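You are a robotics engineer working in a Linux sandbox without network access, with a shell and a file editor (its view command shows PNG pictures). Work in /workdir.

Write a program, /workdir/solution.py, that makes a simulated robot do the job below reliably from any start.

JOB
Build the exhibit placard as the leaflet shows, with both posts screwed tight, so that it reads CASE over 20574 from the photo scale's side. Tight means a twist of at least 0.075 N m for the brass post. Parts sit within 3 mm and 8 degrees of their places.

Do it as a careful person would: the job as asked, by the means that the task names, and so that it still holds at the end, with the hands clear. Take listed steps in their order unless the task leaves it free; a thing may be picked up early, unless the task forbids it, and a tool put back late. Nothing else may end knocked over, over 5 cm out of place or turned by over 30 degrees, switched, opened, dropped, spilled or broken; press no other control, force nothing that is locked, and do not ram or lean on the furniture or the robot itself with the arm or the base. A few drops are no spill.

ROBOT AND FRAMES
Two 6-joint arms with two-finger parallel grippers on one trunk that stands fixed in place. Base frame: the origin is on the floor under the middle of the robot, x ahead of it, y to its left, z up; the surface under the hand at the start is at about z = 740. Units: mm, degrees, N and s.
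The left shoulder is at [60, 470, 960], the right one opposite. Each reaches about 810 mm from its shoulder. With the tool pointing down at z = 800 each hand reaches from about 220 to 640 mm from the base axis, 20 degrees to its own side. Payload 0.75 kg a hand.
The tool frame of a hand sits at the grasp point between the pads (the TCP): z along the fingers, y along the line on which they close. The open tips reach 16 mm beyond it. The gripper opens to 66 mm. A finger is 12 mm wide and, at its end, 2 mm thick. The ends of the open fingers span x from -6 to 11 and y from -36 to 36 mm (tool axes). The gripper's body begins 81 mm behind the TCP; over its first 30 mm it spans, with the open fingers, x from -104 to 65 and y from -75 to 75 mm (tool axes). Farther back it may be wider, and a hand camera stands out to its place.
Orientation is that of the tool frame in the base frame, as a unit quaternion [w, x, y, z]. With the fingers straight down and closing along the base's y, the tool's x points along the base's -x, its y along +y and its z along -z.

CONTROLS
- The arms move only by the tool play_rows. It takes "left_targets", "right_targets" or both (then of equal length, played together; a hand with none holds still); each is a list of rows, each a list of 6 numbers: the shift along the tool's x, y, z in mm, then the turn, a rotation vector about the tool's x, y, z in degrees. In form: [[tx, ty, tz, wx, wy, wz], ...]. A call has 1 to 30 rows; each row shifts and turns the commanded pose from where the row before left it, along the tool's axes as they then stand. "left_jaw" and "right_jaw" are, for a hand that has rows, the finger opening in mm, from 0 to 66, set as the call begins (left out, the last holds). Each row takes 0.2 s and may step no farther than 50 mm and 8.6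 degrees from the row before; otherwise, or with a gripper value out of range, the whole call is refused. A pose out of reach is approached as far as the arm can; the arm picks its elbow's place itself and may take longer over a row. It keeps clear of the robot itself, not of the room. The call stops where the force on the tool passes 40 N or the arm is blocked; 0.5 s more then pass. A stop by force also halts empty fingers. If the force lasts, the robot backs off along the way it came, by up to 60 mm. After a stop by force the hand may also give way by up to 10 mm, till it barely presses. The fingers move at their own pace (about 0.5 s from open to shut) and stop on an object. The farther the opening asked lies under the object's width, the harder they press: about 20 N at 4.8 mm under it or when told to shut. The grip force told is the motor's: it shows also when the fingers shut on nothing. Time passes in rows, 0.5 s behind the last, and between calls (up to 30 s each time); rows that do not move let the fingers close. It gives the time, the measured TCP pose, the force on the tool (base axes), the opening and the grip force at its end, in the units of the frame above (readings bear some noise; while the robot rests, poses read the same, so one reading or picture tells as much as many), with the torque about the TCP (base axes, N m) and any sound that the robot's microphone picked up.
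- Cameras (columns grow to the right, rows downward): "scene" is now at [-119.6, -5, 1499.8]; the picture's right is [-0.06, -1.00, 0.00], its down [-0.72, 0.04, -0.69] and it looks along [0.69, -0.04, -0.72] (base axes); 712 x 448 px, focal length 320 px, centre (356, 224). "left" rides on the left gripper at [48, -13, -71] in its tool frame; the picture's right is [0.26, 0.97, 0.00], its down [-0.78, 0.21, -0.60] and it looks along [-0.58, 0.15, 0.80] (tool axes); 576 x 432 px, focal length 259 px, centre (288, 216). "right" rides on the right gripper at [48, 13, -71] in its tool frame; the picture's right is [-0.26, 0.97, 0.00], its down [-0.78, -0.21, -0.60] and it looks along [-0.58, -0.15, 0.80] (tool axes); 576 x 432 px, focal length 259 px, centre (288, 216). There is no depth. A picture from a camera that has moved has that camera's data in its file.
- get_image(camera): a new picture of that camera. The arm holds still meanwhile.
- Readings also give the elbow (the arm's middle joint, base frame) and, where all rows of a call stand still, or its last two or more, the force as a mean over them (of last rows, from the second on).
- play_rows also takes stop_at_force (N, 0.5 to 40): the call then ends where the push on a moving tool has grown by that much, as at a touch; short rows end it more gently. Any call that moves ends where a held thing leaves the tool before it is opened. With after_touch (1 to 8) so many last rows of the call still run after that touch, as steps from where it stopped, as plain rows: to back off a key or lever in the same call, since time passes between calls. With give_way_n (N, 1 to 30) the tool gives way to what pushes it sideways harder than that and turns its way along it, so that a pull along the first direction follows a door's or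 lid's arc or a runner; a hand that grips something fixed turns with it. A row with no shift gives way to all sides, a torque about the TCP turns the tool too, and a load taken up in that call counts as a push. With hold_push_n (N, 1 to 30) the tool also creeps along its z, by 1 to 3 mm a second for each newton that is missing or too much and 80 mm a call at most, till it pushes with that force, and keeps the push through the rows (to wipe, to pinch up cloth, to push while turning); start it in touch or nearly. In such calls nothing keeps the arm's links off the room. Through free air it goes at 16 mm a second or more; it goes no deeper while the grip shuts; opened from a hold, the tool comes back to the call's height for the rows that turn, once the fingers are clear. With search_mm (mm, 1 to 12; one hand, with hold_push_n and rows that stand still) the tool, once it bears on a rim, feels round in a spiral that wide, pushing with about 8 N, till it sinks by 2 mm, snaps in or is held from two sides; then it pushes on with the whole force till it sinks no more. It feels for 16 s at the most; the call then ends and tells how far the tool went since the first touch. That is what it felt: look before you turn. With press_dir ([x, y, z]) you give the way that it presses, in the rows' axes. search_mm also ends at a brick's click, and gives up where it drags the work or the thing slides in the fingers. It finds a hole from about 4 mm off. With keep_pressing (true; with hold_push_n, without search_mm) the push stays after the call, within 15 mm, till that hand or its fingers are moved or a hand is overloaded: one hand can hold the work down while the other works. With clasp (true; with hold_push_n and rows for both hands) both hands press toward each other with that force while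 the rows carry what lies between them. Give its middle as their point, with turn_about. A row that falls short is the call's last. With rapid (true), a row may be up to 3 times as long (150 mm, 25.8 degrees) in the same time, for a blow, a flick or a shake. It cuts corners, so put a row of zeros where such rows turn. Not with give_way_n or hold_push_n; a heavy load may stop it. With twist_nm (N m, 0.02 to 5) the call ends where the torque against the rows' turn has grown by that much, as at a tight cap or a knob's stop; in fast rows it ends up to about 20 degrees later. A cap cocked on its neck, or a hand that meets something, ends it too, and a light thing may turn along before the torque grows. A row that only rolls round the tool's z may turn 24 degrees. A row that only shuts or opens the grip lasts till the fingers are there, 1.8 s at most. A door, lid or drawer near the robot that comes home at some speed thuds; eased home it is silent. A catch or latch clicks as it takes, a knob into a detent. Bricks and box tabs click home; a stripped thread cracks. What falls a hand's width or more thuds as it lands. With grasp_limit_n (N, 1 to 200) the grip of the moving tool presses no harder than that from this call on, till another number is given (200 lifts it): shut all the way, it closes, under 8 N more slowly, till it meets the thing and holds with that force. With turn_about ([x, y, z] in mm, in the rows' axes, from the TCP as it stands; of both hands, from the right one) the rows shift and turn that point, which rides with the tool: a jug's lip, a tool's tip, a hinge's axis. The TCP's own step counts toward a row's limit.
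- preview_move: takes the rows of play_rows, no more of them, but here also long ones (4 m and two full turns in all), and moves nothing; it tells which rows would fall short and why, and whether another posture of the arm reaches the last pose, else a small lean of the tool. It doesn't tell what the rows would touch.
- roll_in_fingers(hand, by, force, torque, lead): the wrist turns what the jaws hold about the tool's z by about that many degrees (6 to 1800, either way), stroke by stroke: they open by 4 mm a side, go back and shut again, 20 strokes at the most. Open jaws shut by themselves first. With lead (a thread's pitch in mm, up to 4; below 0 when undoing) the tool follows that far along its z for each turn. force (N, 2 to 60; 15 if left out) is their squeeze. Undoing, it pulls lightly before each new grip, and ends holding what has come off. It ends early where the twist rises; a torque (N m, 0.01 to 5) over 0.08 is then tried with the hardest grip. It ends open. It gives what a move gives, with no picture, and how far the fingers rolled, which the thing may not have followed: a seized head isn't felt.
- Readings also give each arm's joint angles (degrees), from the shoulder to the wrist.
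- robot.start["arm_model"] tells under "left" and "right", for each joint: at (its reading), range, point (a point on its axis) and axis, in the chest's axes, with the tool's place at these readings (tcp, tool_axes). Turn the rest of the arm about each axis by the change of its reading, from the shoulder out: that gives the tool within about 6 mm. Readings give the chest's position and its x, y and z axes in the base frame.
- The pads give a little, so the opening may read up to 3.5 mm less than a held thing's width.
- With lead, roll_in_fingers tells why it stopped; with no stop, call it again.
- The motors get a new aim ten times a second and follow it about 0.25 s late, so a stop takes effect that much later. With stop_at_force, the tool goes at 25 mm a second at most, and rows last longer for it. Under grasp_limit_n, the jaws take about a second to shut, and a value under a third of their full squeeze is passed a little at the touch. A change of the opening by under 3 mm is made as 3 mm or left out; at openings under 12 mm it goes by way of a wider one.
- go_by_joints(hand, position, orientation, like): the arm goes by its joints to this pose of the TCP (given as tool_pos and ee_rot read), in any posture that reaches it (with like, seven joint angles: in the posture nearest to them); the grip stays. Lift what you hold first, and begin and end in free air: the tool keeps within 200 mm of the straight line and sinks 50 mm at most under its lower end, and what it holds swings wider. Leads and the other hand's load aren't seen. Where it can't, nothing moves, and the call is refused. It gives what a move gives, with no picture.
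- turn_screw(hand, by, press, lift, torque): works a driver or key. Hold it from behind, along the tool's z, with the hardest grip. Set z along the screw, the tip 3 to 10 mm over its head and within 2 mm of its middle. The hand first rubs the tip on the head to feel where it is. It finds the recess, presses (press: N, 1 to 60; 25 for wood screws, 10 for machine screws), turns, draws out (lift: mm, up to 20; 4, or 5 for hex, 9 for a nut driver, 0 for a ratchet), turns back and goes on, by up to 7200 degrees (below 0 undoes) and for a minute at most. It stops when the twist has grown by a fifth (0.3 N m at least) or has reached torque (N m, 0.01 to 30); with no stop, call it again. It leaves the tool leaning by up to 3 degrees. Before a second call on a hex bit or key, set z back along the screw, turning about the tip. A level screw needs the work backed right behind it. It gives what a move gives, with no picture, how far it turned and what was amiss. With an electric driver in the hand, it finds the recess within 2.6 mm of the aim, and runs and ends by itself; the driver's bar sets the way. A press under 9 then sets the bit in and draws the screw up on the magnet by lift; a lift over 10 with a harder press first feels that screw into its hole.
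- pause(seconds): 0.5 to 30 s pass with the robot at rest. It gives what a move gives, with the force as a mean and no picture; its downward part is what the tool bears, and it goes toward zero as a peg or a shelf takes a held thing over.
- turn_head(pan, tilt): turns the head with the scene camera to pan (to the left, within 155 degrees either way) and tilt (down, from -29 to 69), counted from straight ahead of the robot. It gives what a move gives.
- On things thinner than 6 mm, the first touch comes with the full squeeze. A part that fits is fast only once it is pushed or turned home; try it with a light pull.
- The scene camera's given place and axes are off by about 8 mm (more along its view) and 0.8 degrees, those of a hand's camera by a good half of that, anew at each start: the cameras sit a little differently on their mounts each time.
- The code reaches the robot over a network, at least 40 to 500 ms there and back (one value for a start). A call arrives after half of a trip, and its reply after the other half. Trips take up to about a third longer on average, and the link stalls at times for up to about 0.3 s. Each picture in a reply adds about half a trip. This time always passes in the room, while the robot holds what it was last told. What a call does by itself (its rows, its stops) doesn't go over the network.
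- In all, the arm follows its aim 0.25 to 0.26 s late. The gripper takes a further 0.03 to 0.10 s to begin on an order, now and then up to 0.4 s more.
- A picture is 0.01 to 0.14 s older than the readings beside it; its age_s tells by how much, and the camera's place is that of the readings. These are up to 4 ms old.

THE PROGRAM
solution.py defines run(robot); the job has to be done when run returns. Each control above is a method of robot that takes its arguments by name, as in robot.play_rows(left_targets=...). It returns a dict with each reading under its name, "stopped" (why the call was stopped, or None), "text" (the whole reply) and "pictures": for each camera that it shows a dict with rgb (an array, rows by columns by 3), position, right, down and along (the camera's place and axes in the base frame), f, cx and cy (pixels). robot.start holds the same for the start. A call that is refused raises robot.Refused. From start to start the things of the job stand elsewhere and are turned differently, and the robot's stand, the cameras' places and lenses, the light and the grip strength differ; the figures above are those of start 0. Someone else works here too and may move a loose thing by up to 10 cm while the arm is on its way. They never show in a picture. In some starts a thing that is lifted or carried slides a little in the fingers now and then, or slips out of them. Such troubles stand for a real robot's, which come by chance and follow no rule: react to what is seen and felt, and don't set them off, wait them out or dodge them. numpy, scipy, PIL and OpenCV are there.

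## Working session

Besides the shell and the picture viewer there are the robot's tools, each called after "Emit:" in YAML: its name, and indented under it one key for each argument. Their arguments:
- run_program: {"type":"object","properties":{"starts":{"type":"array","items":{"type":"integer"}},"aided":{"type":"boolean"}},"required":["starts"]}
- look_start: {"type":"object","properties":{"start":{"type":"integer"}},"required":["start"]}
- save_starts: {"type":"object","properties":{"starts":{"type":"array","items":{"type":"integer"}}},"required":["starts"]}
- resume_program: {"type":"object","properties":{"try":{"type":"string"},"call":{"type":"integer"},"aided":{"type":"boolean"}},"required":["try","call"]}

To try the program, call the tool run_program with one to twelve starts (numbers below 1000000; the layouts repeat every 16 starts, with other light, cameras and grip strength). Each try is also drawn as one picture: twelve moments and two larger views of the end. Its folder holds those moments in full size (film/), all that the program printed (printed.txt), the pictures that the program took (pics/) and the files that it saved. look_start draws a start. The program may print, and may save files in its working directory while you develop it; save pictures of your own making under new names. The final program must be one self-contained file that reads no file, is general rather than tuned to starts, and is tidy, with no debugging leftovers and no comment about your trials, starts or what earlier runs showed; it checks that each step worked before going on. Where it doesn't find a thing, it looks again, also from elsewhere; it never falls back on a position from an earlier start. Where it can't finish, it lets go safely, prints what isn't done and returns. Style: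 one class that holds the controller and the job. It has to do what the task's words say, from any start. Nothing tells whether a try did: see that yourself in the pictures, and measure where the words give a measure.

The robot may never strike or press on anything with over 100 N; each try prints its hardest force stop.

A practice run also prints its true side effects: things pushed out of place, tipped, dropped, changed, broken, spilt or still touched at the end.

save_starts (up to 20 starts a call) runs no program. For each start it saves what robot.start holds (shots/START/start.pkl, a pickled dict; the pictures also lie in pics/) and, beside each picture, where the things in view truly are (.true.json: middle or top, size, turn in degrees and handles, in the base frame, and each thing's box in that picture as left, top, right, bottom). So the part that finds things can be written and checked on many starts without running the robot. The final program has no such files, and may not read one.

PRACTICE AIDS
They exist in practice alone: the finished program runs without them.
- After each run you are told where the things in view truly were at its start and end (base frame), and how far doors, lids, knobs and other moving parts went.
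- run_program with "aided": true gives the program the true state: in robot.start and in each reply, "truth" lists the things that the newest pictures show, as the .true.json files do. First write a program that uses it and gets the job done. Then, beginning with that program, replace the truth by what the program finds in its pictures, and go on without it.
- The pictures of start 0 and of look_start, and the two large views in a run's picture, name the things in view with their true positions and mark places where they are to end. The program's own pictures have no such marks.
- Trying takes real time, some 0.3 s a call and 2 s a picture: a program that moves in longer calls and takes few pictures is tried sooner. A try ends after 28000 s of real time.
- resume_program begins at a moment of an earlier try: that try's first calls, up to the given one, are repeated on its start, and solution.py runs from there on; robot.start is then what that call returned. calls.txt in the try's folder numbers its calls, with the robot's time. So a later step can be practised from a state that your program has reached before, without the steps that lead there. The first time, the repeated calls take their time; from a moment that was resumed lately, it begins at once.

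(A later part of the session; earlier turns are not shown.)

```bash
cd /workdir && ls && wc -l src/* dev/* && cat src/a_head.py src/b_parts.py
```

```text
dev
pics
runs
shots
solution.py
src
start0
v
     284 src/a_head.py
     107 src/b_parts.py
     139 src/c_pictures.py
     218 src/d_state.py
      75 src/e_motion.py
     115 src/f_travel.py
      88 src/g_plan.py
     130 src/h_handle.py
     140 src/j_steps.py
       7 dev/a3.py
      55 dev/base1.py
      32 dev/base2.py
       8 dev/build.py
       9 dev/calls.py
      17 dev/cmdq.py
      16 dev/crop.py
      79 dev/devlib.py
      24 dev/e1.py
      36 dev/e10.py
      31 dev/e2.py
      19 dev/e3.py
      29 dev/e4.py
      36 dev/e5.py
      22 dev/e6.py
      51 dev/e7.py
      44 dev/e8.py
      67 dev/e9.py
      24 dev/fing0.py
      51 dev/fing1.py
   17176 dev/fits1.pkl
   20319 dev/fits2.pkl
     420 dev/kin.pkl
      15 dev/kin1.py
      54 dev/kin2.py
      45 dev/kin3.py
      14 dev/lay.py
       1 dev/none.py
      30 dev/offplan.py
      12 dev/prof.py
      27 dev/rectfit.py
      40 dev/sagfit.py
      14 dev/sagfit2.py
      16 dev/sheet.py
      16 dev/show.py
    1376 dev/sol.py
       7 dev/sub.py
      18 dev/t1.py
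      11 dev/t2.py
      18 dev/t3.py
      40 dev/util.py
     101 dev/vis0.py
      75 dev/xlib.py
   41798 total
"""Builds the exhibit placard with two arms, in the order of the leaflet.

Lengths are in mm and angles in degrees. A pose is a 4x4 matrix, and most helpers also take
stacks of poses. A part's frame sits in the middle of its foot, with x along it, z up and its
front toward -y.
"""
import itertools
from types import SimpleNamespace as Record

import cv2
import numpy as np
from scipy.spatial.transform import Rotation

X, Y, Z = np.eye(3)
RAD = np.pi / 180


# ---------------------------------------------------------------- poses and boxes

def pose(rotation=np.eye(3), place=(0, 0, 0)):
    rotation, place = np.asarray(rotation, float), np.asarray(place, float)
    T = np.zeros(np.broadcast_shapes(rotation.shape[:-2], place.shape[:-1]) + (4, 4))
    T[..., :3, :3], T[..., :3, 3], T[..., 3, 3] = rotation, place, 1
    return T


def shift(x=0, y=0, z=0):
    return pose(place=np.stack(np.broadcast_arrays(x, y, z), -1))


def turn(axis, angle):
    angle = np.asarray(angle, float)[..., None, None] * RAD
    cross = np.cross(np.eye(3), axis)
    return pose(np.eye(3) + np.sin(angle) * cross + (1 - np.cos(angle)) * cross @ cross)


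def inv(T):
    back = np.swapaxes(T[..., :3, :3], -1, -2)
    return pose(back, -(back @ T[..., :3, 3:])[..., 0])


def apply(T, points):
    """Points (k, 3), or one point, seen from the frame in which T is given."""
    points = np.asarray(points, float)
    if points.ndim == 1:
        return T[..., :3, :3] @ points + T[..., :3, 3]
    return points @ np.swapaxes(T[..., :3, :3], -1, -2) + T[..., None, :3, 3]


def twist(v):
    """The pose for a shift and a rotation vector."""
    v = np.asarray(v, float)
    return pose(Rotation.from_rotvec(v[..., 3:] * RAD).as_matrix(), v[..., :3])


def untwist(T):
    return np.concatenate([T[..., :3, 3], Rotation.from_matrix(T[..., :3, :3]).as_rotvec() / RAD], -1)


def adjoint(T):
    """Carries a small twist from the frame T into the frame in which T is given."""
    R = T[:3, :3]
    return np.block([[R, RAD * np.cross(np.eye(3), T[:3, 3]) @ R], [np.zeros((3, 3)), R]])


def between(A, B, shares):
    """Poses on the straight way from A to B."""
    return A @ twist(np.multiply.outer(shares, untwist(inv(A) @ B)))


def norm(v):
    return np.sqrt(np.sum(np.square(v), -1))


def unit(v):
    return v / (norm(v)[..., None] + 1e-9)


def heading(T):
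    return np.arctan2(T[1, 0], T[0, 0]) / RAD


def tilt(T):
    """The angle between a pose's z and the vertical."""
    return np.arccos(np.clip(T[..., 2, 2], -1, 1)) / RAD


def grid(*values):
    """All combinations of the values, as one array for each argument."""
    return [g.ravel() for g in np.meshgrid(*values, indexing="ij")]


def boxes(*spans):
    """Frames and half sizes of boxes, each given as x0, x1, y0, y1, z0, z1."""
    spans = np.array(spans, float).reshape(-1, 3, 2)
    return pose(place=spans.mean(2)), abs(spans[..., 1] - spans[..., 0]) / 2


def moved(T, solid):
    return T @ solid[0], solid[1]


def joined(solids):
    solids = list(solids) + [boxes()]
    return np.concatenate([s[0] for s in solids]), np.concatenate([s[1] for s in solids])


def clearance(frames, halves, solid, enough=40.):
    """The least gap, up to `enough`, between each set of moving boxes (n, k) and the solid."""
    least = np.full(len(frames), enough)
    for frame, half in zip(*solid):
        centres = (frames[..., :3, 3] - frame[:3, 3]) @ frame[:3, :3]
        n, k = np.nonzero(norm(np.maximum(abs(centres) - half, 0)) - norm(halves) < least[:, None])
        if not len(n):
            continue
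        t, own = centres[n, k], halves[k]
        R = frame[:3, :3].T @ frames[n, k, :3, :3]
        size = abs(R)
        gap = np.maximum((abs(t) - half - np.einsum("nij,nj->ni", size, own)).max(1),
                         (abs(np.einsum("ni,nij->nj", t, R)) - own - half @ size).max(1))
        a, b = [1, 2, 0], [2, 0, 1]
        across = (abs(t[:, b, None] * R[:, a] - t[:, a, None] * R[:, b])
                  - half[a, None] * size[:, b] - half[b, None] * size[:, a]
                  - own[:, None, a] * size[:, :, b] - own[:, None, b] * size[:, :, a])
        across = np.where(size < .99, across / np.sqrt(np.maximum(1 - R * R, .01)), -1e3)
        np.minimum.at(least, n, np.maximum(gap, across.max((1, 2))))
    return least


def hidden(eye, points, solid, margin=0.):
    """Which points have one of the solid's boxes between them and the eye."""
    back = inv(solid[0])
    start = apply(back, eye)[:, None]
    way = apply(back, points) - start
    way = np.where(abs(way) < 1e-6, 1e-6, way)
    reach = (solid[1] + margin)[:, None] * np.sign(way)
    enters, leaves = ((-reach - start) / way).max(2), ((reach - start) / way).min(2)
    return ((enters < leaves) & (enters > 0) & (enters < 1)).any(0)


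# ---------------------------------------------------------------- the arms

HANDS = ("left", "right")
SIDE = {"left": 1, "right": -1}
OTHER = {"left": "right", "right": "left"}
DOWN = turn(Y, 180)
UPPER_ARM, FOREARM, WRIST = np.hypot(59.55, 300), 300, 199.74
ELBOW_KINK = np.arctan2(59.55, 300) / RAD
LINKS = ((Z, np.eye(4)), (Y, shift(59.55, 0, 300) @ turn(Y, -90)), (Y, shift(FOREARM)),
         (X, np.eye(4)), (Y, np.eye(4)), (X, shift(WRIST) @ turn(Y, 90)))
JOINT_RANGE = np.array([[-110, -60, 29, -130, 14, -166], [110, 67.5, 150, 130, 120, 166]])
TRIM_LIMIT = np.array([.5, .9, .8, 1, 1, 1])
OPEN = 66
PAD = np.array([3., 0, 6])
FINGER_CORNERS = np.array([[8.47, .42, 18.06], [-1.26, .05, 16.31], [15.93, 19.55, -22], [-20.85, 5.47, -37]])
FINGER_KNUCKLE = np.array([[25, 3, -36], [31, 5, -46], [25, 24, -37], [30, 27, -46], [19, 3, -28]])
FOREARM_BOX = boxes((-20, 330, -35, 35, -35, 35))


def link_frames(q):
    """The frames that the six joints turn, then the tool's, all from the shoulder."""
    T, frames = np.eye(4), []
    for (axis, link), angle in zip(LINKS, np.moveaxis(np.asarray(q, float), -1, 0)):
        frames.append(T @ turn(axis, angle))
        T = frames[-1] @ link
    return frames + [T]


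def forward(q):
    return link_frames(q)[-1]


def joint_slopes(q):
    """The twist of the tool, in its own frame, for a degree of each joint."""
    frames = link_frames(q)
    return np.array([adjoint(inv(frames[-1]) @ frame)[:, 3:] @ axis for frame, (axis, _) in zip(frames, LINKS)]).T


def inverse(T):
    """Joint angles for a tool pose given from the shoulder; a pose too far gets a straight arm."""
    wrist = T[..., :3, 3] - WRIST * T[..., :3, 2]
    far = np.clip(norm(wrist), 60, UPPER_ARM + FOREARM - 1e-6)
    swing = np.arctan2(wrist[..., 1], wrist[..., 0]) / RAD
    bend = np.arccos((far ** 2 - UPPER_ARM ** 2 - FOREARM ** 2) / (2 * UPPER_ARM * FOREARM)) / RAD
    lift = (np.arctan2(norm(wrist[..., :2]), wrist[..., 2])
            - np.arccos((UPPER_ARM ** 2 + far ** 2 - FOREARM ** 2) / (2 * UPPER_ARM * far))) / RAD
    rest = inv(turn(Z, swing) @ turn(Y, lift + bend - 90)) @ T @ turn(Y, -90)
    return np.stack([swing, lift - ELBOW_KINK, bend + ELBOW_KINK,
                     np.arctan2(rest[..., 1, 0], -rest[..., 2, 0]) / RAD,
                     np.arccos(np.clip(rest[..., 0, 0], -1, 1)) / RAD,
                     np.arctan2(rest[..., 0, 1], rest[..., 0, 2]) / RAD], -1)


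def joint_room(q):
    """How far the joints are from the nearest end of their working range."""
    return np.minimum(q - JOINT_RANGE[0], JOINT_RANGE[1] - q).min(-1)


def joint_give(q):
    """How far each joint sags under the arm's weight, and how far a command must lead it before it moves."""
    frames = link_frames(q)
    weights = apply(frames[6], -120 * Z), frames[4][:3, 3], frames[2][:3, 3]
    levers = np.array([np.cross(weights - frame[:3, 3], -Z) @ frame[:3, :3] @ axis / 100
                       for frame, (axis, _) in zip(frames, LINKS)])
    load = (levers * [[0, 0, 0], [.5, .25, .4], [.6, .4, 0], [1, 0, 0], [1, 0, 0], [0, 0, 0]]).sum(1)
    return ([0, .1, 0, 0, .1, 0] + load * [0, .25, .17, .65, .3, 0],
            [.22, .12, .34, .1, .1, .22] + abs(load) * [0, .14, .02, 0, 0, 0])


def finger_boxes(gap):
    steps = ((-3, 10, 5, 8, 17), (-6, 13, 10, -2, 8), (-10, 16, 15, -12, -2), (-15, 21, 22, -26, -12),
             (-24, 31, 29, -75, -26))
    return boxes(*[(x0, x1, s * gap / 2, s * (gap / 2 + thick), z0, z1)
                   for x0, x1, thick, z0, z1 in steps for s in (-1, 1)])


def palm_boxes(hand):
    s = -SIDE[hand]
    return boxes((-16, 35, -76, 76, -101, -75), (28, 68, s, 25 * s, -93, -68), (-36, 24, -24, 24, -165, -100),
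                 (-109, -30, -26, 26, -145, -101), (-42, 42, -42, 42, -235, -165))


# ---------------------------------------------------------------- edge models

# Each edge has a tint: the mix of log colours that is larger inside it than outside.
BLUE, DARK, GOLD, WHITE = range(4)
TINTS = np.array([[-.8, 0, .8], [-.3, -.3, -.3], [0, 1, -1], [0, 0, .8]], np.float32)


def edge_points(points, along, tint, face=(0, 0, 0), next_face=(0, 0, 0), radius=0.):
    """Rows of point, direction, the two faces' normals, tint and rounding.

    An edge shows where just one of its faces is turned to the eye; one without faces always shows.
    """
    columns = [np.broadcast_to(c, points.shape) for c in (points, along, face, next_face)]
    return np.c_[np.hstack(columns), np.full(len(points), tint), np.full(len(points), radius)]


def straight(a, b, tint, step, face=(0, 0, 0), next_face=(0, 0, 0), radius=0.):
    a, b = np.array(a, float), np.array(b, float)
    count = max(2, int(norm(b - a) / step))
    shares = (np.arange(count)[:, None] + 1) / (count + 1)
    return edge_points(a + shares * (b - a), unit(b - a), tint, face, next_face, radius)


def outline(span, tint, step, radius=0.):
    """The edges of a box with rounded corners, as seen against what lies behind it."""
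    (frame,), (half,) = boxes(span)
    half, rows = half - radius, []
    for i, j in ((0, 1), (1, 2), (2, 0)):
        for u, v in itertools.product((-1, 1), repeat=2):
            face, next_face = u * np.eye(3)[i], v * np.eye(3)[j]
            middle, reach = frame[:3, 3] + (face + next_face) * half, np.cross(face, next_face) * half
            rows.append(straight(middle - reach, middle + reach, tint, step, face, next_face, radius))
    return np.vstack(rows)


def patch(middle, u, v, tint, step):
    """The edges of a flat rectangle with half sides u and v, which faces along u x v."""
    corners = [np.array(middle, float) + s * u + t * v for s, t in ((-1, -1), (1, -1), (1, 1), (-1, 1))]
    return np.vstack([straight(corners[i - 1], corners[i], tint, step, unit(np.cross(u, v))) for i in range(4)])


def ring(middle, radius, tint, count, face=Z, rim=False):
    """The edge of a flat disc, or with `rim` that of a rod's end."""
    angles = np.arange(count) * 2 * np.pi / count
    out = np.c_[np.cos(angles), np.sin(angles), np.zeros(count)]
    return edge_points(np.array(middle) + radius * out, np.cross(face, out), tint, face, out * rim)


def rod(z0, z1, radius, tint, step):
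    return np.vstack([straight(a * Z, b * Z, tint, step, radius=radius) for a, b in ((z0, z1), (z1, z0))])


def finger_edges(gap):
    rows = []
    for side in (-1, 1):
        tip, heel, outer, inner = (FINGER_CORNERS + Y * gap / 2) * [1, side, 1]
        for a, b in ((tip + .6 * (outer - tip), tip), (.8 * tip + .2 * heel, .25 * tip + .75 * heel),
                     (heel, heel + .9 * (inner - heel))):
            rows.append(straight(*(a, b)[::side], DARK, 1.))
    return np.vstack(rows)


# ---------------------------------------------------------------- the parts

TABLE = 740.
PLATE = 24.
ROW = 20.
PITCH = 48.
HOLE = 138.
FRAME = -29.
SLOT = 12.
STUB = 10.
SHOULDER = 50.
POST = 132.
THREAD = 4.
SOCKET = 22.
STORED = 30.
TILES = ("number", "letter")
BARS = ("rail", "title", "scale")
SPREAD = 20
RELEASE = 12
RELAY = 3
HOVER = 16
TIGHT = .075
SCALE_ROLL = 28
NUDGED = np.diag([7, 7, .1, .1, .1, 4]) ** 2

# The table, the leaflets that stand along its back, the other kits at its two ends, and the robot's trunk.
ROOM = boxes((150, 1200, -1200, 1200, TABLE - 200, TABLE), (785, 1200, -1200, 1200, TABLE, TABLE + 270),
             (150, 1200, 680, 1200, TABLE, TABLE + 80), (150, 1200, -1200, -600, TABLE, TABLE + 160),
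             (-200, 140, -560, 560, 0, 910), (-200, 40, -100, 100, 910, 1600))


def base_edges():
    rows = [outline((-160, 160, -55, 55, 2.5, PLATE), BLUE, 5)]
    rows += [patch((PITCH * i, ROW, PLATE), 20.6 * X, 6.6 * Y, DARK, 3) for i in range(-2, 3)]
    for s in (-1, 1):
        rows += [ring((s * HOLE, ROW, PLATE), 3.2, DARK, 10), ring((s * HOLE, -35, PLATE + .5), 3.7, GOLD, 10)]
        long = outline((-100, 100, FRAME + 13 * s, FRAME + 15.8 * s, PLATE, PLATE + 4), GOLD, 5)
        short = outline((101.6 * s, 104.4 * s, FRAME - 11, FRAME + 11, PLATE, PLATE + 4), GOLD, 3)
        rows += [long[abs(long[:, 3]) > .5], short[abs(short[:, 4]) > .5]]
    return np.vstack(rows)


def rail_edges():
    return np.vstack([outline((-152, 152, -12, 12, 0, 18), BLUE, 4)]
                     + [patch((PITCH * (i - 1.5), 0, 18), 20.6 * X, 6.6 * Y, DARK, 3) for i in range(4)]
                     + [ring((s * HOLE, 0, 18), 6.8, DARK, 16) for s in (-1, 1)])


def title_edges():
    return np.vstack([outline((-152, 152, -11, 11, 0, 36), BLUE, 3)])


def scale_edges():
    return np.vstack([outline((-100, 100, -12, 12, 0, 16), WHITE, 3)])


def post_edges(foot):
    """The edges of a post that shows from the height `foot` up."""
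    shoulder = ring(SHOULDER * Z, 7.9, DARK, 24, rim=True)
    shoulder = edge_points(shoulder[:, :3], -shoulder[:, 3:6], DARK, shoulder[:, 9:12])
    return np.vstack([rod(SHOULDER + 8, POST - 5, 5.6, GOLD, 3), rod(foot, SHOULDER, 7.7, GOLD, 2.5), shoulder,
                      ring(POST * Z, 3.6, GOLD, 14, rim=True), ring(foot * Z, 7.8, GOLD, 40, -Z, rim=True)])


def grips(width, along, height, spins, leans, cost=0., back=0.):
    """Tool poses, in a part's frame, that have the pads on it. A negative lean puts the camera low."""
    x, spin, lean = grid(along, spins, leans)
    poses = shift(x, 0, height) @ turn(Z, spin) @ turn(Y, lean) @ DOWN @ shift(*-PAD - back * Z)
    return Record(width=width, poses=poses, costs=cost + abs(x) / 25 + np.maximum(lean, 0) / 60)


def shape(edges, spans, holds, spins=(0, 180), depth_doubt=.002):
    """What is known of a kind of part: also the turns that leave it the same, and how well one picture ranges it."""
    return Record(edges=edges, solid=boxes(*spans), grips=holds, spins=turn(Z, spins), depth_doubt=depth_doubt)


def bar_shape(edges, length, width, height, pad):
    holds = [grips(width, (-22, 0, 22), pad, (0, 180), range(-35, 36, 7))]
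    return shape(edges, [(-length / 2, length / 2, -width / 2, width / 2, 0, height)], holds)


def tile_shape(tint):
    span = (-20, 20, -6, 6, 0, 50)
    holds = [grips(12, [0], 38, (0, 180), range(-50, 51, 10)),
             grips(40, [0], 38, (90, 270), range(-45, 46, 15), cost=1, back=7)]
    return shape(outline(span, tint, 2, 1.5), [span], holds, [0], .008)


def post_shape(foot):
    holds = [grips(16, [0], 45, [0], (-30, -40, -50)), grips(16, [0], 38, [0], (-50, -60), cost=2, back=7)]
    spans = [(-6, 6, -6, 6, 0, POST), (-8, 8, -8, 8, STUB, SHOULDER)]
    return shape(post_edges(foot), spans, holds, range(0, 360, 15), .025)


SHAPES = {
    "base": shape(base_edges(), [(-160, 160, -55, 55, 0, PLATE)], []),
    "rail": bar_shape(rail_edges(), 304, 24, 18, 15),
    "title": bar_shape(title_edges(), 304, 22, 36, 25),
    "scale": bar_shape(scale_edges(), 200, 24, 16, 17),
    "post": post_shape(STUB),
    "number": tile_shape(WHITE),
    "letter": tile_shape(GOLD),
}
STORED_POST = post_shape(STORED)
PASSING_GRIPS = grips(11, [0], POST - 14, [0], (-50, -60))
```

```bash
cd /workdir && cat src/c_pictures.py src/d_state.py
```

```text
# ---------------------------------------------------------------- pictures

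def pixels(view, points):
    """Where points given in the camera's frame lie in its picture."""
    return points[..., :2] / np.maximum(points[..., 2:], 1e-3) * view.f + view.centre


def sample(image, uv):
    flat = uv.reshape(len(uv), -1, 2).astype(np.float32)
    values = cv2.remap(image, flat[..., 0], flat[..., 1], cv2.INTER_LINEAR, borderMode=cv2.BORDER_REPLICATE)
    return values.reshape(uv.shape[:-1] + image.shape[2:])


def look_up(image, uv):
    """The nearest pixels' values; places beyond the picture read as its border."""
    rows, columns = image.shape[:2]
    return image[np.clip(uv[..., 1] + .5, 0, rows - 1).astype(int), np.clip(uv[..., 0] + .5, 0, columns - 1).astype(int)]


def project(view, T, edges):
    """Edges of a part posed at T from the camera: points, pixels, outward normals, and which show."""
    sight = unit(inv(T)[..., None, :3, 3] - edges[:, :3])
    first = ((sight * edges[:, 6:9]).sum(-1) > .03) | ~edges[:, 6:9].any(1)
    second = (sight * edges[:, 9:12]).sum(-1) > .03
    out = unit(np.cross(edges[:, 3:6], sight)) * np.where(first, 1., -1.)[..., None]
    points = apply(T, edges[:, :3] + edges[:, 13:] * out)
    normals = unit((out @ np.swapaxes(T[..., :3, :3], -1, -2))[..., :2])
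    uv = pixels(view, points)
    return points, uv, normals, (first != second) & (points[..., 2] > 15) & look_up(view.free, uv)


def edge_slopes(view, T, points, normals):
    """How far each edge point moves along its normal for a small twist of the part."""
    push = np.c_[normals, -(normals * points[:, :2]).sum(1) / points[:, 2]] * view.f / points[:, 2:]
    return np.c_[push @ T[:3, :3], RAD * np.cross(points - T[:3, 3], push) @ T[:3, :3]]


def find_edges(view, uv, normals, tints, reach):
    """The offset of the best edge along each normal, and how far it can be trusted."""
    steps = np.arange(-reach - 2.5, reach + 2.6, .5)
    along = np.c_[-normals[:, 1], normals[:, 0]]
    places = (uv[:, None, None] + steps[:, None, None] * normals[:, None, None]
              + np.array([-1., 0, 1])[:, None] * along[:, None, None])
    colours = sample(view.image, places).mean(2)
    level = np.einsum("nsc,nc->ns", np.log(colours + 10), TINTS[tints])
    drop = level[:, 3:-7] - level[:, 7:-3]
    peak = (drop >= level[:, 2:-8] - level[:, 6:-4]) & (drop > level[:, 4:-6] - level[:, 8:-2])
    merit = peak * np.minimum(drop, .25 + .15 * drop) * np.exp(-.5 * (steps[5:-5] / reach) ** 2)
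    each, best = np.arange(len(uv)), merit.argmax(1)
    around = colours[each[:, None], best[:, None] + np.arange(11)]
    profile = np.einsum("nsc,nc->ns", around, around[:, 2] - around[:, 8])
    slope = profile[:, :-4] - profile[:, 4:]
    top = slope[:, 1:-1].argmax(1) + 1
    a, b, c = (slope[each, top + k] for k in (-1, 0, 1))
    offset = steps[best + top + 2] + np.clip(.25 * (a - c) / np.minimum(a - 2 * b + c, -1e-6), -.5, .5)
    strength = merit[each, best]
    return offset, (strength > .05) * np.minimum(strength / .2, 1)


def edge_maps(view, tint, spread):
    """For eight directions, how near each pixel is to an edge of that tint that faces that way."""
    if (tint, spread) not in view.maps:
        level = np.log(cv2.GaussianBlur(view.image, (0, 0), view.blur) + 10) @ TINTS[tint]
        gx, gy = (-cv2.Sobel(level, cv2.CV_32F, *order) / 8 for order in ((1, 0), (0, 1)))
        size = np.hypot(gx, gy) + 1e-6
        strength = np.clip((size - .015) / .05, 0, 1) * view.free
        disc = cv2.getStructuringElement(cv2.MORPH_ELLIPSE, (spread | 1, spread | 1))
        layers = []
        for angle in np.arange(8) * np.pi / 4:
            facing = np.clip(((gx * np.cos(angle) + gy * np.sin(angle)) / size - .75) / .15, 0, 1)
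            layer = cv2.dilate((255 * strength * facing).astype(np.uint8), disc)
            layers.append(cv2.GaussianBlur(layer, (0, 0), spread / 2.5))
        view.maps[tint, spread] = np.array(layers)
    return view.maps[tint, spread]


def edge_support(view, T, edges, spread):
    """For each pose, the share of the part's edges that the picture bears out."""
    _, uv, normals, shown = project(view, T, edges)
    rows, columns = view.free.shape
    u, v = np.clip(uv[..., 0] + .5, 0, columns - 1).astype(int), np.clip(uv[..., 1] + .5, 0, rows - 1).astype(int)
    way = np.round(np.arctan2(normals[..., 1], normals[..., 0]) * 4 / np.pi).astype(int) % 8
    support = np.zeros(u.shape)
    for tint in np.unique(edges[:, 12]).astype(int):
        k = edges[:, 12] == tint
        support[:, k] = edge_maps(view, tint, spread)[way[:, k], v[:, k], u[:, k]] / 255
    count = shown.sum(1)
    return (support * shown).sum(1) / (.7 * count + .3 * count.max() + 1)


def search(view, T, edges, cover, rng, count=1500):
    """The likeliest twists of a part from T, best first, within the given covariance."""
    edges = edges[rng.permutation(len(edges))[:140]]
    root = np.linalg.cholesky(cover + 1e-6 * np.eye(6))
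    guesses, scatter = rng.normal(size=(count, 6)) * 1.25, .45
    for spread in (9, 6, 6, 3, 3):
        merit = edge_support(view, T @ twist(guesses @ root.T), edges, spread) - .006 * norm(guesses) ** 2
        best = guesses[np.argsort(-merit)[:20]]
        guesses = np.vstack([best, np.repeat(best, 20, 0) + rng.normal(size=(400, 6)) * scatter
                             * rng.uniform(.2, 1, (400, 1))])
        scatter *= .6
    return best @ root.T


def fit_edges(view, T, edges, cover, start, reaches):
    """Draws a part's edges onto the picture's, starting at a twist from the expected pose T."""
    prior, change = np.linalg.inv(cover + 1e-6 * np.eye(6)), np.array(start, float)
    for reach in reaches:
        now = T @ twist(change)
        points, uv, normals, shown = project(view, now, edges)
        if shown.sum() < 10:
            return None
        offset, trust = find_edges(view, uv[shown], normals[shown], edges[shown, 12].astype(int), reach)
        slopes = edge_slopes(view, now, points[shown], normals[shown])
        slopes[:, :3] = slopes[:, :3] @ twist(change)[:3, :3].T
        wanted = offset + slopes @ change
        for share in (.7, .45, .3, .25):
            miss = wanted - slopes @ change
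            weights = trust / (1 + (miss / (share * max(reach, 3))) ** 2) ** 2 / (.4 + shown.sum() / 250)
            weight = slopes.T @ (slopes * weights[:, None])
            pull = slopes.T @ (weights * wanted)
            change = np.linalg.solve(weight + prior, pull)
    agrees = (trust > 0) & (abs(wanted - slopes @ change) < 1.2)
    return Record(change=change, weight=weight, pull=pull, share=agrees.mean(), count=agrees.sum(),
                  surprise=change @ prior @ change, uv=uv[shown], agrees=agrees)


def finger_mask(view, mount, gap):
    """Which pixels of a hand camera's picture look past its own fingers."""
    free = np.ones(view.free.shape, np.uint8)
    for side in (-1, 1):
        corners = np.vstack([FINGER_CORNERS, FINGER_KNUCKLE])
        uv = pixels(view, apply(inv(mount), (corners + Y * gap / 2) * [1, side, 1]))
        far = [uv[1] + (uv[3] - uv[1]) * 4, uv[0] + (uv[2] - uv[0]) * 8]
        for hull in (uv[:4], uv[3:]):
            cv2.fillConvexPoly(free, cv2.convexHull(np.vstack([hull, far]).clip(-9000, 9000).astype(np.int32)), 0)
    return cv2.erode(free, np.ones((7, 7), np.uint8)) > 0


# ---------------------------------------------------------------- the controller and the job

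Setback = RuntimeError


class PlacardBuilder:
    """Keeps one joint estimate of the arms, cameras and parts, and builds the placard with it."""

    def __init__(self, robot):
        self.robot, self.reading = robot, robot.start
        self.rng = np.random.default_rng(0)
        self.cover = np.zeros((0, 0))
        self.links, self.parts, self.arms = [], [], {}
        self.furniture, self.blocks = [ROOM], []
        self.scene = self.new_link(np.eye(4), [5, 5, 9, .6, .6, .6])
        for hand in HANDS:
            shoulder = shift(*np.round(self.reading["chest position"]) + [60, 470 * SIDE[hand], 0])
            tool = self.read_tool(hand)
            given = inv(tool) @ self.given_camera(self.reading["pictures"][hand])
            self.arms[hand] = Record(
                hand=hand, shoulder=shoulder, command=tool, synced=False, held=None,
                q=inverse(inv(shoulder) @ tool), trim=np.zeros(6), way=np.zeros(6), gap=OPEN, force=np.zeros(3),
                stand=self.new_link(shift(z=-4) @ shoulder, [4, 4, 4, .6, .6, .6]),
                zero=self.new_link(np.zeros(6), [.8, .8, .8, 2.6, 2.2, 2.2]),
                play=self.new_link(np.eye(4), [.8, .8, .8, .25, .25, .25]),
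                mount=self.new_link(given, [3.5, 3.5, 7, .45, .45, .45]))

    # ------------------------------------------------------------ the estimate

    def new_link(self, value, sigmas):
        """Adds six unknowns to the estimate: a pose, or the zero errors of an arm's joints."""
        first = len(self.cover)
        link = Record(value=value, slot=slice(first, first + 6), sigmas=np.array(sigmas, float))
        self.cover = np.pad(self.cover, (0, 6))
        self.cover[link.slot, link.slot] = np.diag(link.sigmas ** 2)
        self.links.append(link)
        return link

    def loosen(self, link, sigmas, keep=1.):
        """Makes a link less certain; `keep` is the share of its old error that remains."""
        self.cover[link.slot] *= keep
        self.cover[:, link.slot] *= keep
        self.cover[link.slot, link.slot] += np.diag(np.square(sigmas)) if np.ndim(sigmas) == 1 else sigmas

    def through(self, start, link):
        """Extends a pose, with its slopes in the unknowns, by one link."""
        T, slopes = start[0] @ link.value, start[1].copy()
        slopes[:, link.slot] += adjoint(T)
        return T, slopes

    def locate(self, thing):
        """The world pose of an arm's tool, a part or the world (None), with its slopes."""
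        if thing is None:
            return np.eye(4), np.zeros((6, len(self.cover)))
        if not hasattr(thing, "hand"):
            return self.through(self.locate(thing.parent), thing.link)
        stand, slopes = self.through(self.locate(None), thing.stand)
        q = thing.q + thing.zero.value
        tool = stand @ forward(q)
        slopes[:, thing.zero.slot] = adjoint(tool) @ joint_slopes(q)
        return self.through((tool, slopes), thing.play)

    def where(self, thing):
        return self.locate(thing)[0]

    def camera(self, view):
        if view.arm:
            return self.through(self.locate(view.arm), view.arm.mount)
        return self.through((view.given, self.locate(None)[1]), self.scene)

    @staticmethod
    def relative(frame, thing):
        """A located thing's pose from a located frame, with the slopes of a twist of the thing."""
        return inv(frame[0]) @ thing[0], adjoint(inv(thing[0])) @ (thing[1] - frame[1])

    def learn(self, slopes, weight, pull, floor):
        """Takes in a measured twist, given by its normal equations, with `floor` as its least covariance."""
        spread = self.cover @ slopes.T
        gain = spread @ np.linalg.inv(np.eye(6) + weight @ (slopes @ spread + floor))
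        change = gain @ pull
        self.cover -= gain @ weight @ spread.T
        self.cover = (self.cover + self.cover.T) / 2
        for link in self.links:
            step = change[link.slot]
            link.value = link.value + step if link.value.ndim == 1 else link.value @ twist(step)

    def new_part(self, kind, T, sigmas):
        part = Record(kind=kind, shape=SHAPES[kind], parent=None, link=self.new_link(T, sigmas),
                      glyph=None, placed=False, strayed=False, number=len(self.parts))
        self.parts.append(part)
        return part

    def attach(self, part, parent, T, sigmas):
        """From now on the part rides with `parent`, at about T from it."""
        part.parent, part.link.value = parent, T
        self.loosen(part.link, sigmas, keep=0)

    # ------------------------------------------------------------ readings

    def read_tool(self, hand):
        w, x, y, z = self.reading[hand + "_ee_rot"]
        return pose(Rotation.from_quat([x, y, z, w]).as_matrix(), self.reading[hand + "_tool_pos"])

    @staticmethod
    def given_camera(picture):
        axes = np.array([picture["right"], picture["down"], picture["along"]]).T
        return pose(Rotation.from_matrix(axes).as_matrix(), picture["position"])

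    def read_joints(self, arm):
        """The joint angles that fit both the rounded joint readings and the tool reading."""
        flip = -SIDE[arm.hand]
        q = np.delete(self.reading[arm.hand + "_joint angles"], 2) * [flip, 1, 1, flip, 1, flip]
        slopes, miss = joint_slopes(q), untwist(inv(arm.shoulder @ forward(q)) @ self.read_tool(arm.hand))
        return q + np.linalg.solve(slopes.T @ slopes + 2.5 * np.eye(6), slopes.T @ miss)

    def note_joints(self, arm):
        """Takes in the readings. What was known of the joints' play fades as they move or take load."""
        q, force = self.read_joints(arm), np.array(self.reading[arm.hand + "_force"])
        keep = np.exp(-norm(q - arm.q) / 40 - max(norm(force - arm.force) - 3, 0) / 80)
        arm.play.value = twist(keep * untwist(arm.play.value))
        self.loosen(arm.play, arm.play.sigmas * np.sqrt(1 - keep ** 2), keep)
        for link in (arm.stand, arm.zero):
            self.loosen(link, link.sigmas * .02 * np.sqrt(1 - keep))
        arm.q, arm.force = q, force

    def call(self, control, **arguments):
        self.reading = getattr(self.robot, control)(**arguments)
        for hand, arm in self.arms.items():
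            self.note_joints(arm)
            arm.gap = self.reading[hand + "_finger_gap"]
        return self.reading

    # ------------------------------------------------------------ seeing

    def picture(self, arm=None):
        """A new picture from that arm's camera, or from the scene camera."""
        name = arm.hand if arm else "scene"
        picture = self.robot.get_image(camera=name)["pictures"][name]
        view = Record(arm=arm, image=np.asarray(picture["rgb"], np.float32), f=picture["f"], maps={},
                      centre=np.array([picture["cx"], picture["cy"]]) - .5, given=self.given_camera(picture),
                      blur=1.1 if arm else .7)
        view.free = np.pad(np.ones(np.array(view.image.shape[:2]) - 8, bool), 4)
        if arm:
            view.inside = view.free.copy()
            view.free &= finger_mask(view, arm.mount.value, arm.gap)
            arm.view = view
        return view

    def arm_solid(self, arm):
        """Boxes round an arm's gripper and forearm as it stands."""
        elbow = arm.stand.value @ link_frames(arm.q + arm.zero.value)[2]
        gripper = joined([finger_boxes(arm.gap), palm_boxes(arm.hand)])
        return joined([moved(self.where(arm), gripper), moved(elbow, FOREARM_BOX)])

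    def part_solids(self, but=()):
        return joined(moved(self.where(part), part.shape.solid) for part in self.parts
                      if not any(part is other for other in but))

    def screened(self, view, part, eyes, points):
        """For each eye, which points of a part lie behind another part or the other arm."""
        holder = [part.parent] if hasattr(part.parent, "kind") else []
        screens = joined([self.part_solids(but=[part] + holder)]
                         + [self.arm_solid(arm) for arm in self.arms.values() if arm is not view.arm])
        seat = joined([moved(self.where(other), other.shape.solid) for other in holder] + self.blocks)
        return [hidden(eye, points, screens, 1.5) | hidden(eye, points, seat, -.3) for eye in eyes]

    def match(self, view, T, edges, cover):
        """The best fit of edges that are expected at T from the camera, or None."""
        points, _, normals, shown = project(view, T, edges)
        if shown.sum() < 12:
            return None
        slopes = edge_slopes(view, T, points[shown], normals[shown])
        doubt = np.sqrt(np.percentile(np.einsum("ni,ij,nj->n", slopes, cover, slopes), 85))
        fits = [fit_edges(view, T, edges, cover, np.zeros(6), (6, 4, 3, 2))]
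        if doubt > 2 or not fits[0] or fits[0].share < .7:
            starts = search(view, T, edges, cover, self.rng, 3000 if doubt > 8 else 800)
            fits += [fit_edges(view, T, edges, cover, start, (4, 3, 2, 2)) for start in starts[[0, 3, 9]]]
        fits = [fit for fit in fits if fit and fit.count >= 12]
        most = max([fit.count for fit in fits], default=1)
        return max(fits, key=lambda fit: fit.share + .3 * fit.count / most - .004 * fit.surprise, default=None)

    def track(self, view, part, need=.55, stray=None):
        """Measures a part in a picture. True if it is there, False if not, None if out of sight.

        `stray` is the covariance of a sudden shift that the part may have had since it was last seen.
        """
        camera, located = self.camera(view), self.locate(part)
        T, slopes = self.relative(camera, located)
        edges = part.shape.edges
        edges = edges[~self.screened(view, part, [camera[0][:3, 3]], apply(located[0], edges[:, :3]))[0]]
        if project(view, T, edges)[3].sum() < 20:
            return None
        sight = np.r_[inv(T)[:3, 3], 0, 0, 0] * part.shape.depth_doubt
        floor = np.diag([.15, .15, .15, .1, .1, .1]) ** 2 * max(1, norm(T[:3, 3]) / 200) ** 2 + np.outer(sight, sight)
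        cover = slopes @ self.cover @ slopes.T + floor
        fit = self.match(view, T, edges, cover)
        if fit and (fit.share < need or fit.surprise > 45):
            fit = None
        if stray is not None and (not fit or fit.share < .93):
            wide = self.match(view, T, edges, cover + stray)
            if wide and wide.share >= need + .05 and (not fit or wide.share > fit.share + .07):
                self.loosen(part.link, stray)
                fit, part.strayed = wide, True
        if fit:
            self.learn(slopes, fit.weight, fit.pull, floor)
        return bool(fit)

    def find_fingers(self, arm):
        """Finds the camera's true place on the gripper from the outline of the fingers."""
        view = self.picture(arm)
        view.free = view.inside
        T, slopes = self.relative(self.camera(view), self.locate(arm))
        fit = self.match(view, T, finger_edges(arm.gap), slopes @ self.cover @ slopes.T + .01 * np.eye(6))
        found = fit is not None and fit.share > .7
        if found:
            self.learn(slopes, fit.weight, fit.pull, .05 ** 2 * np.eye(6))
        return found
```

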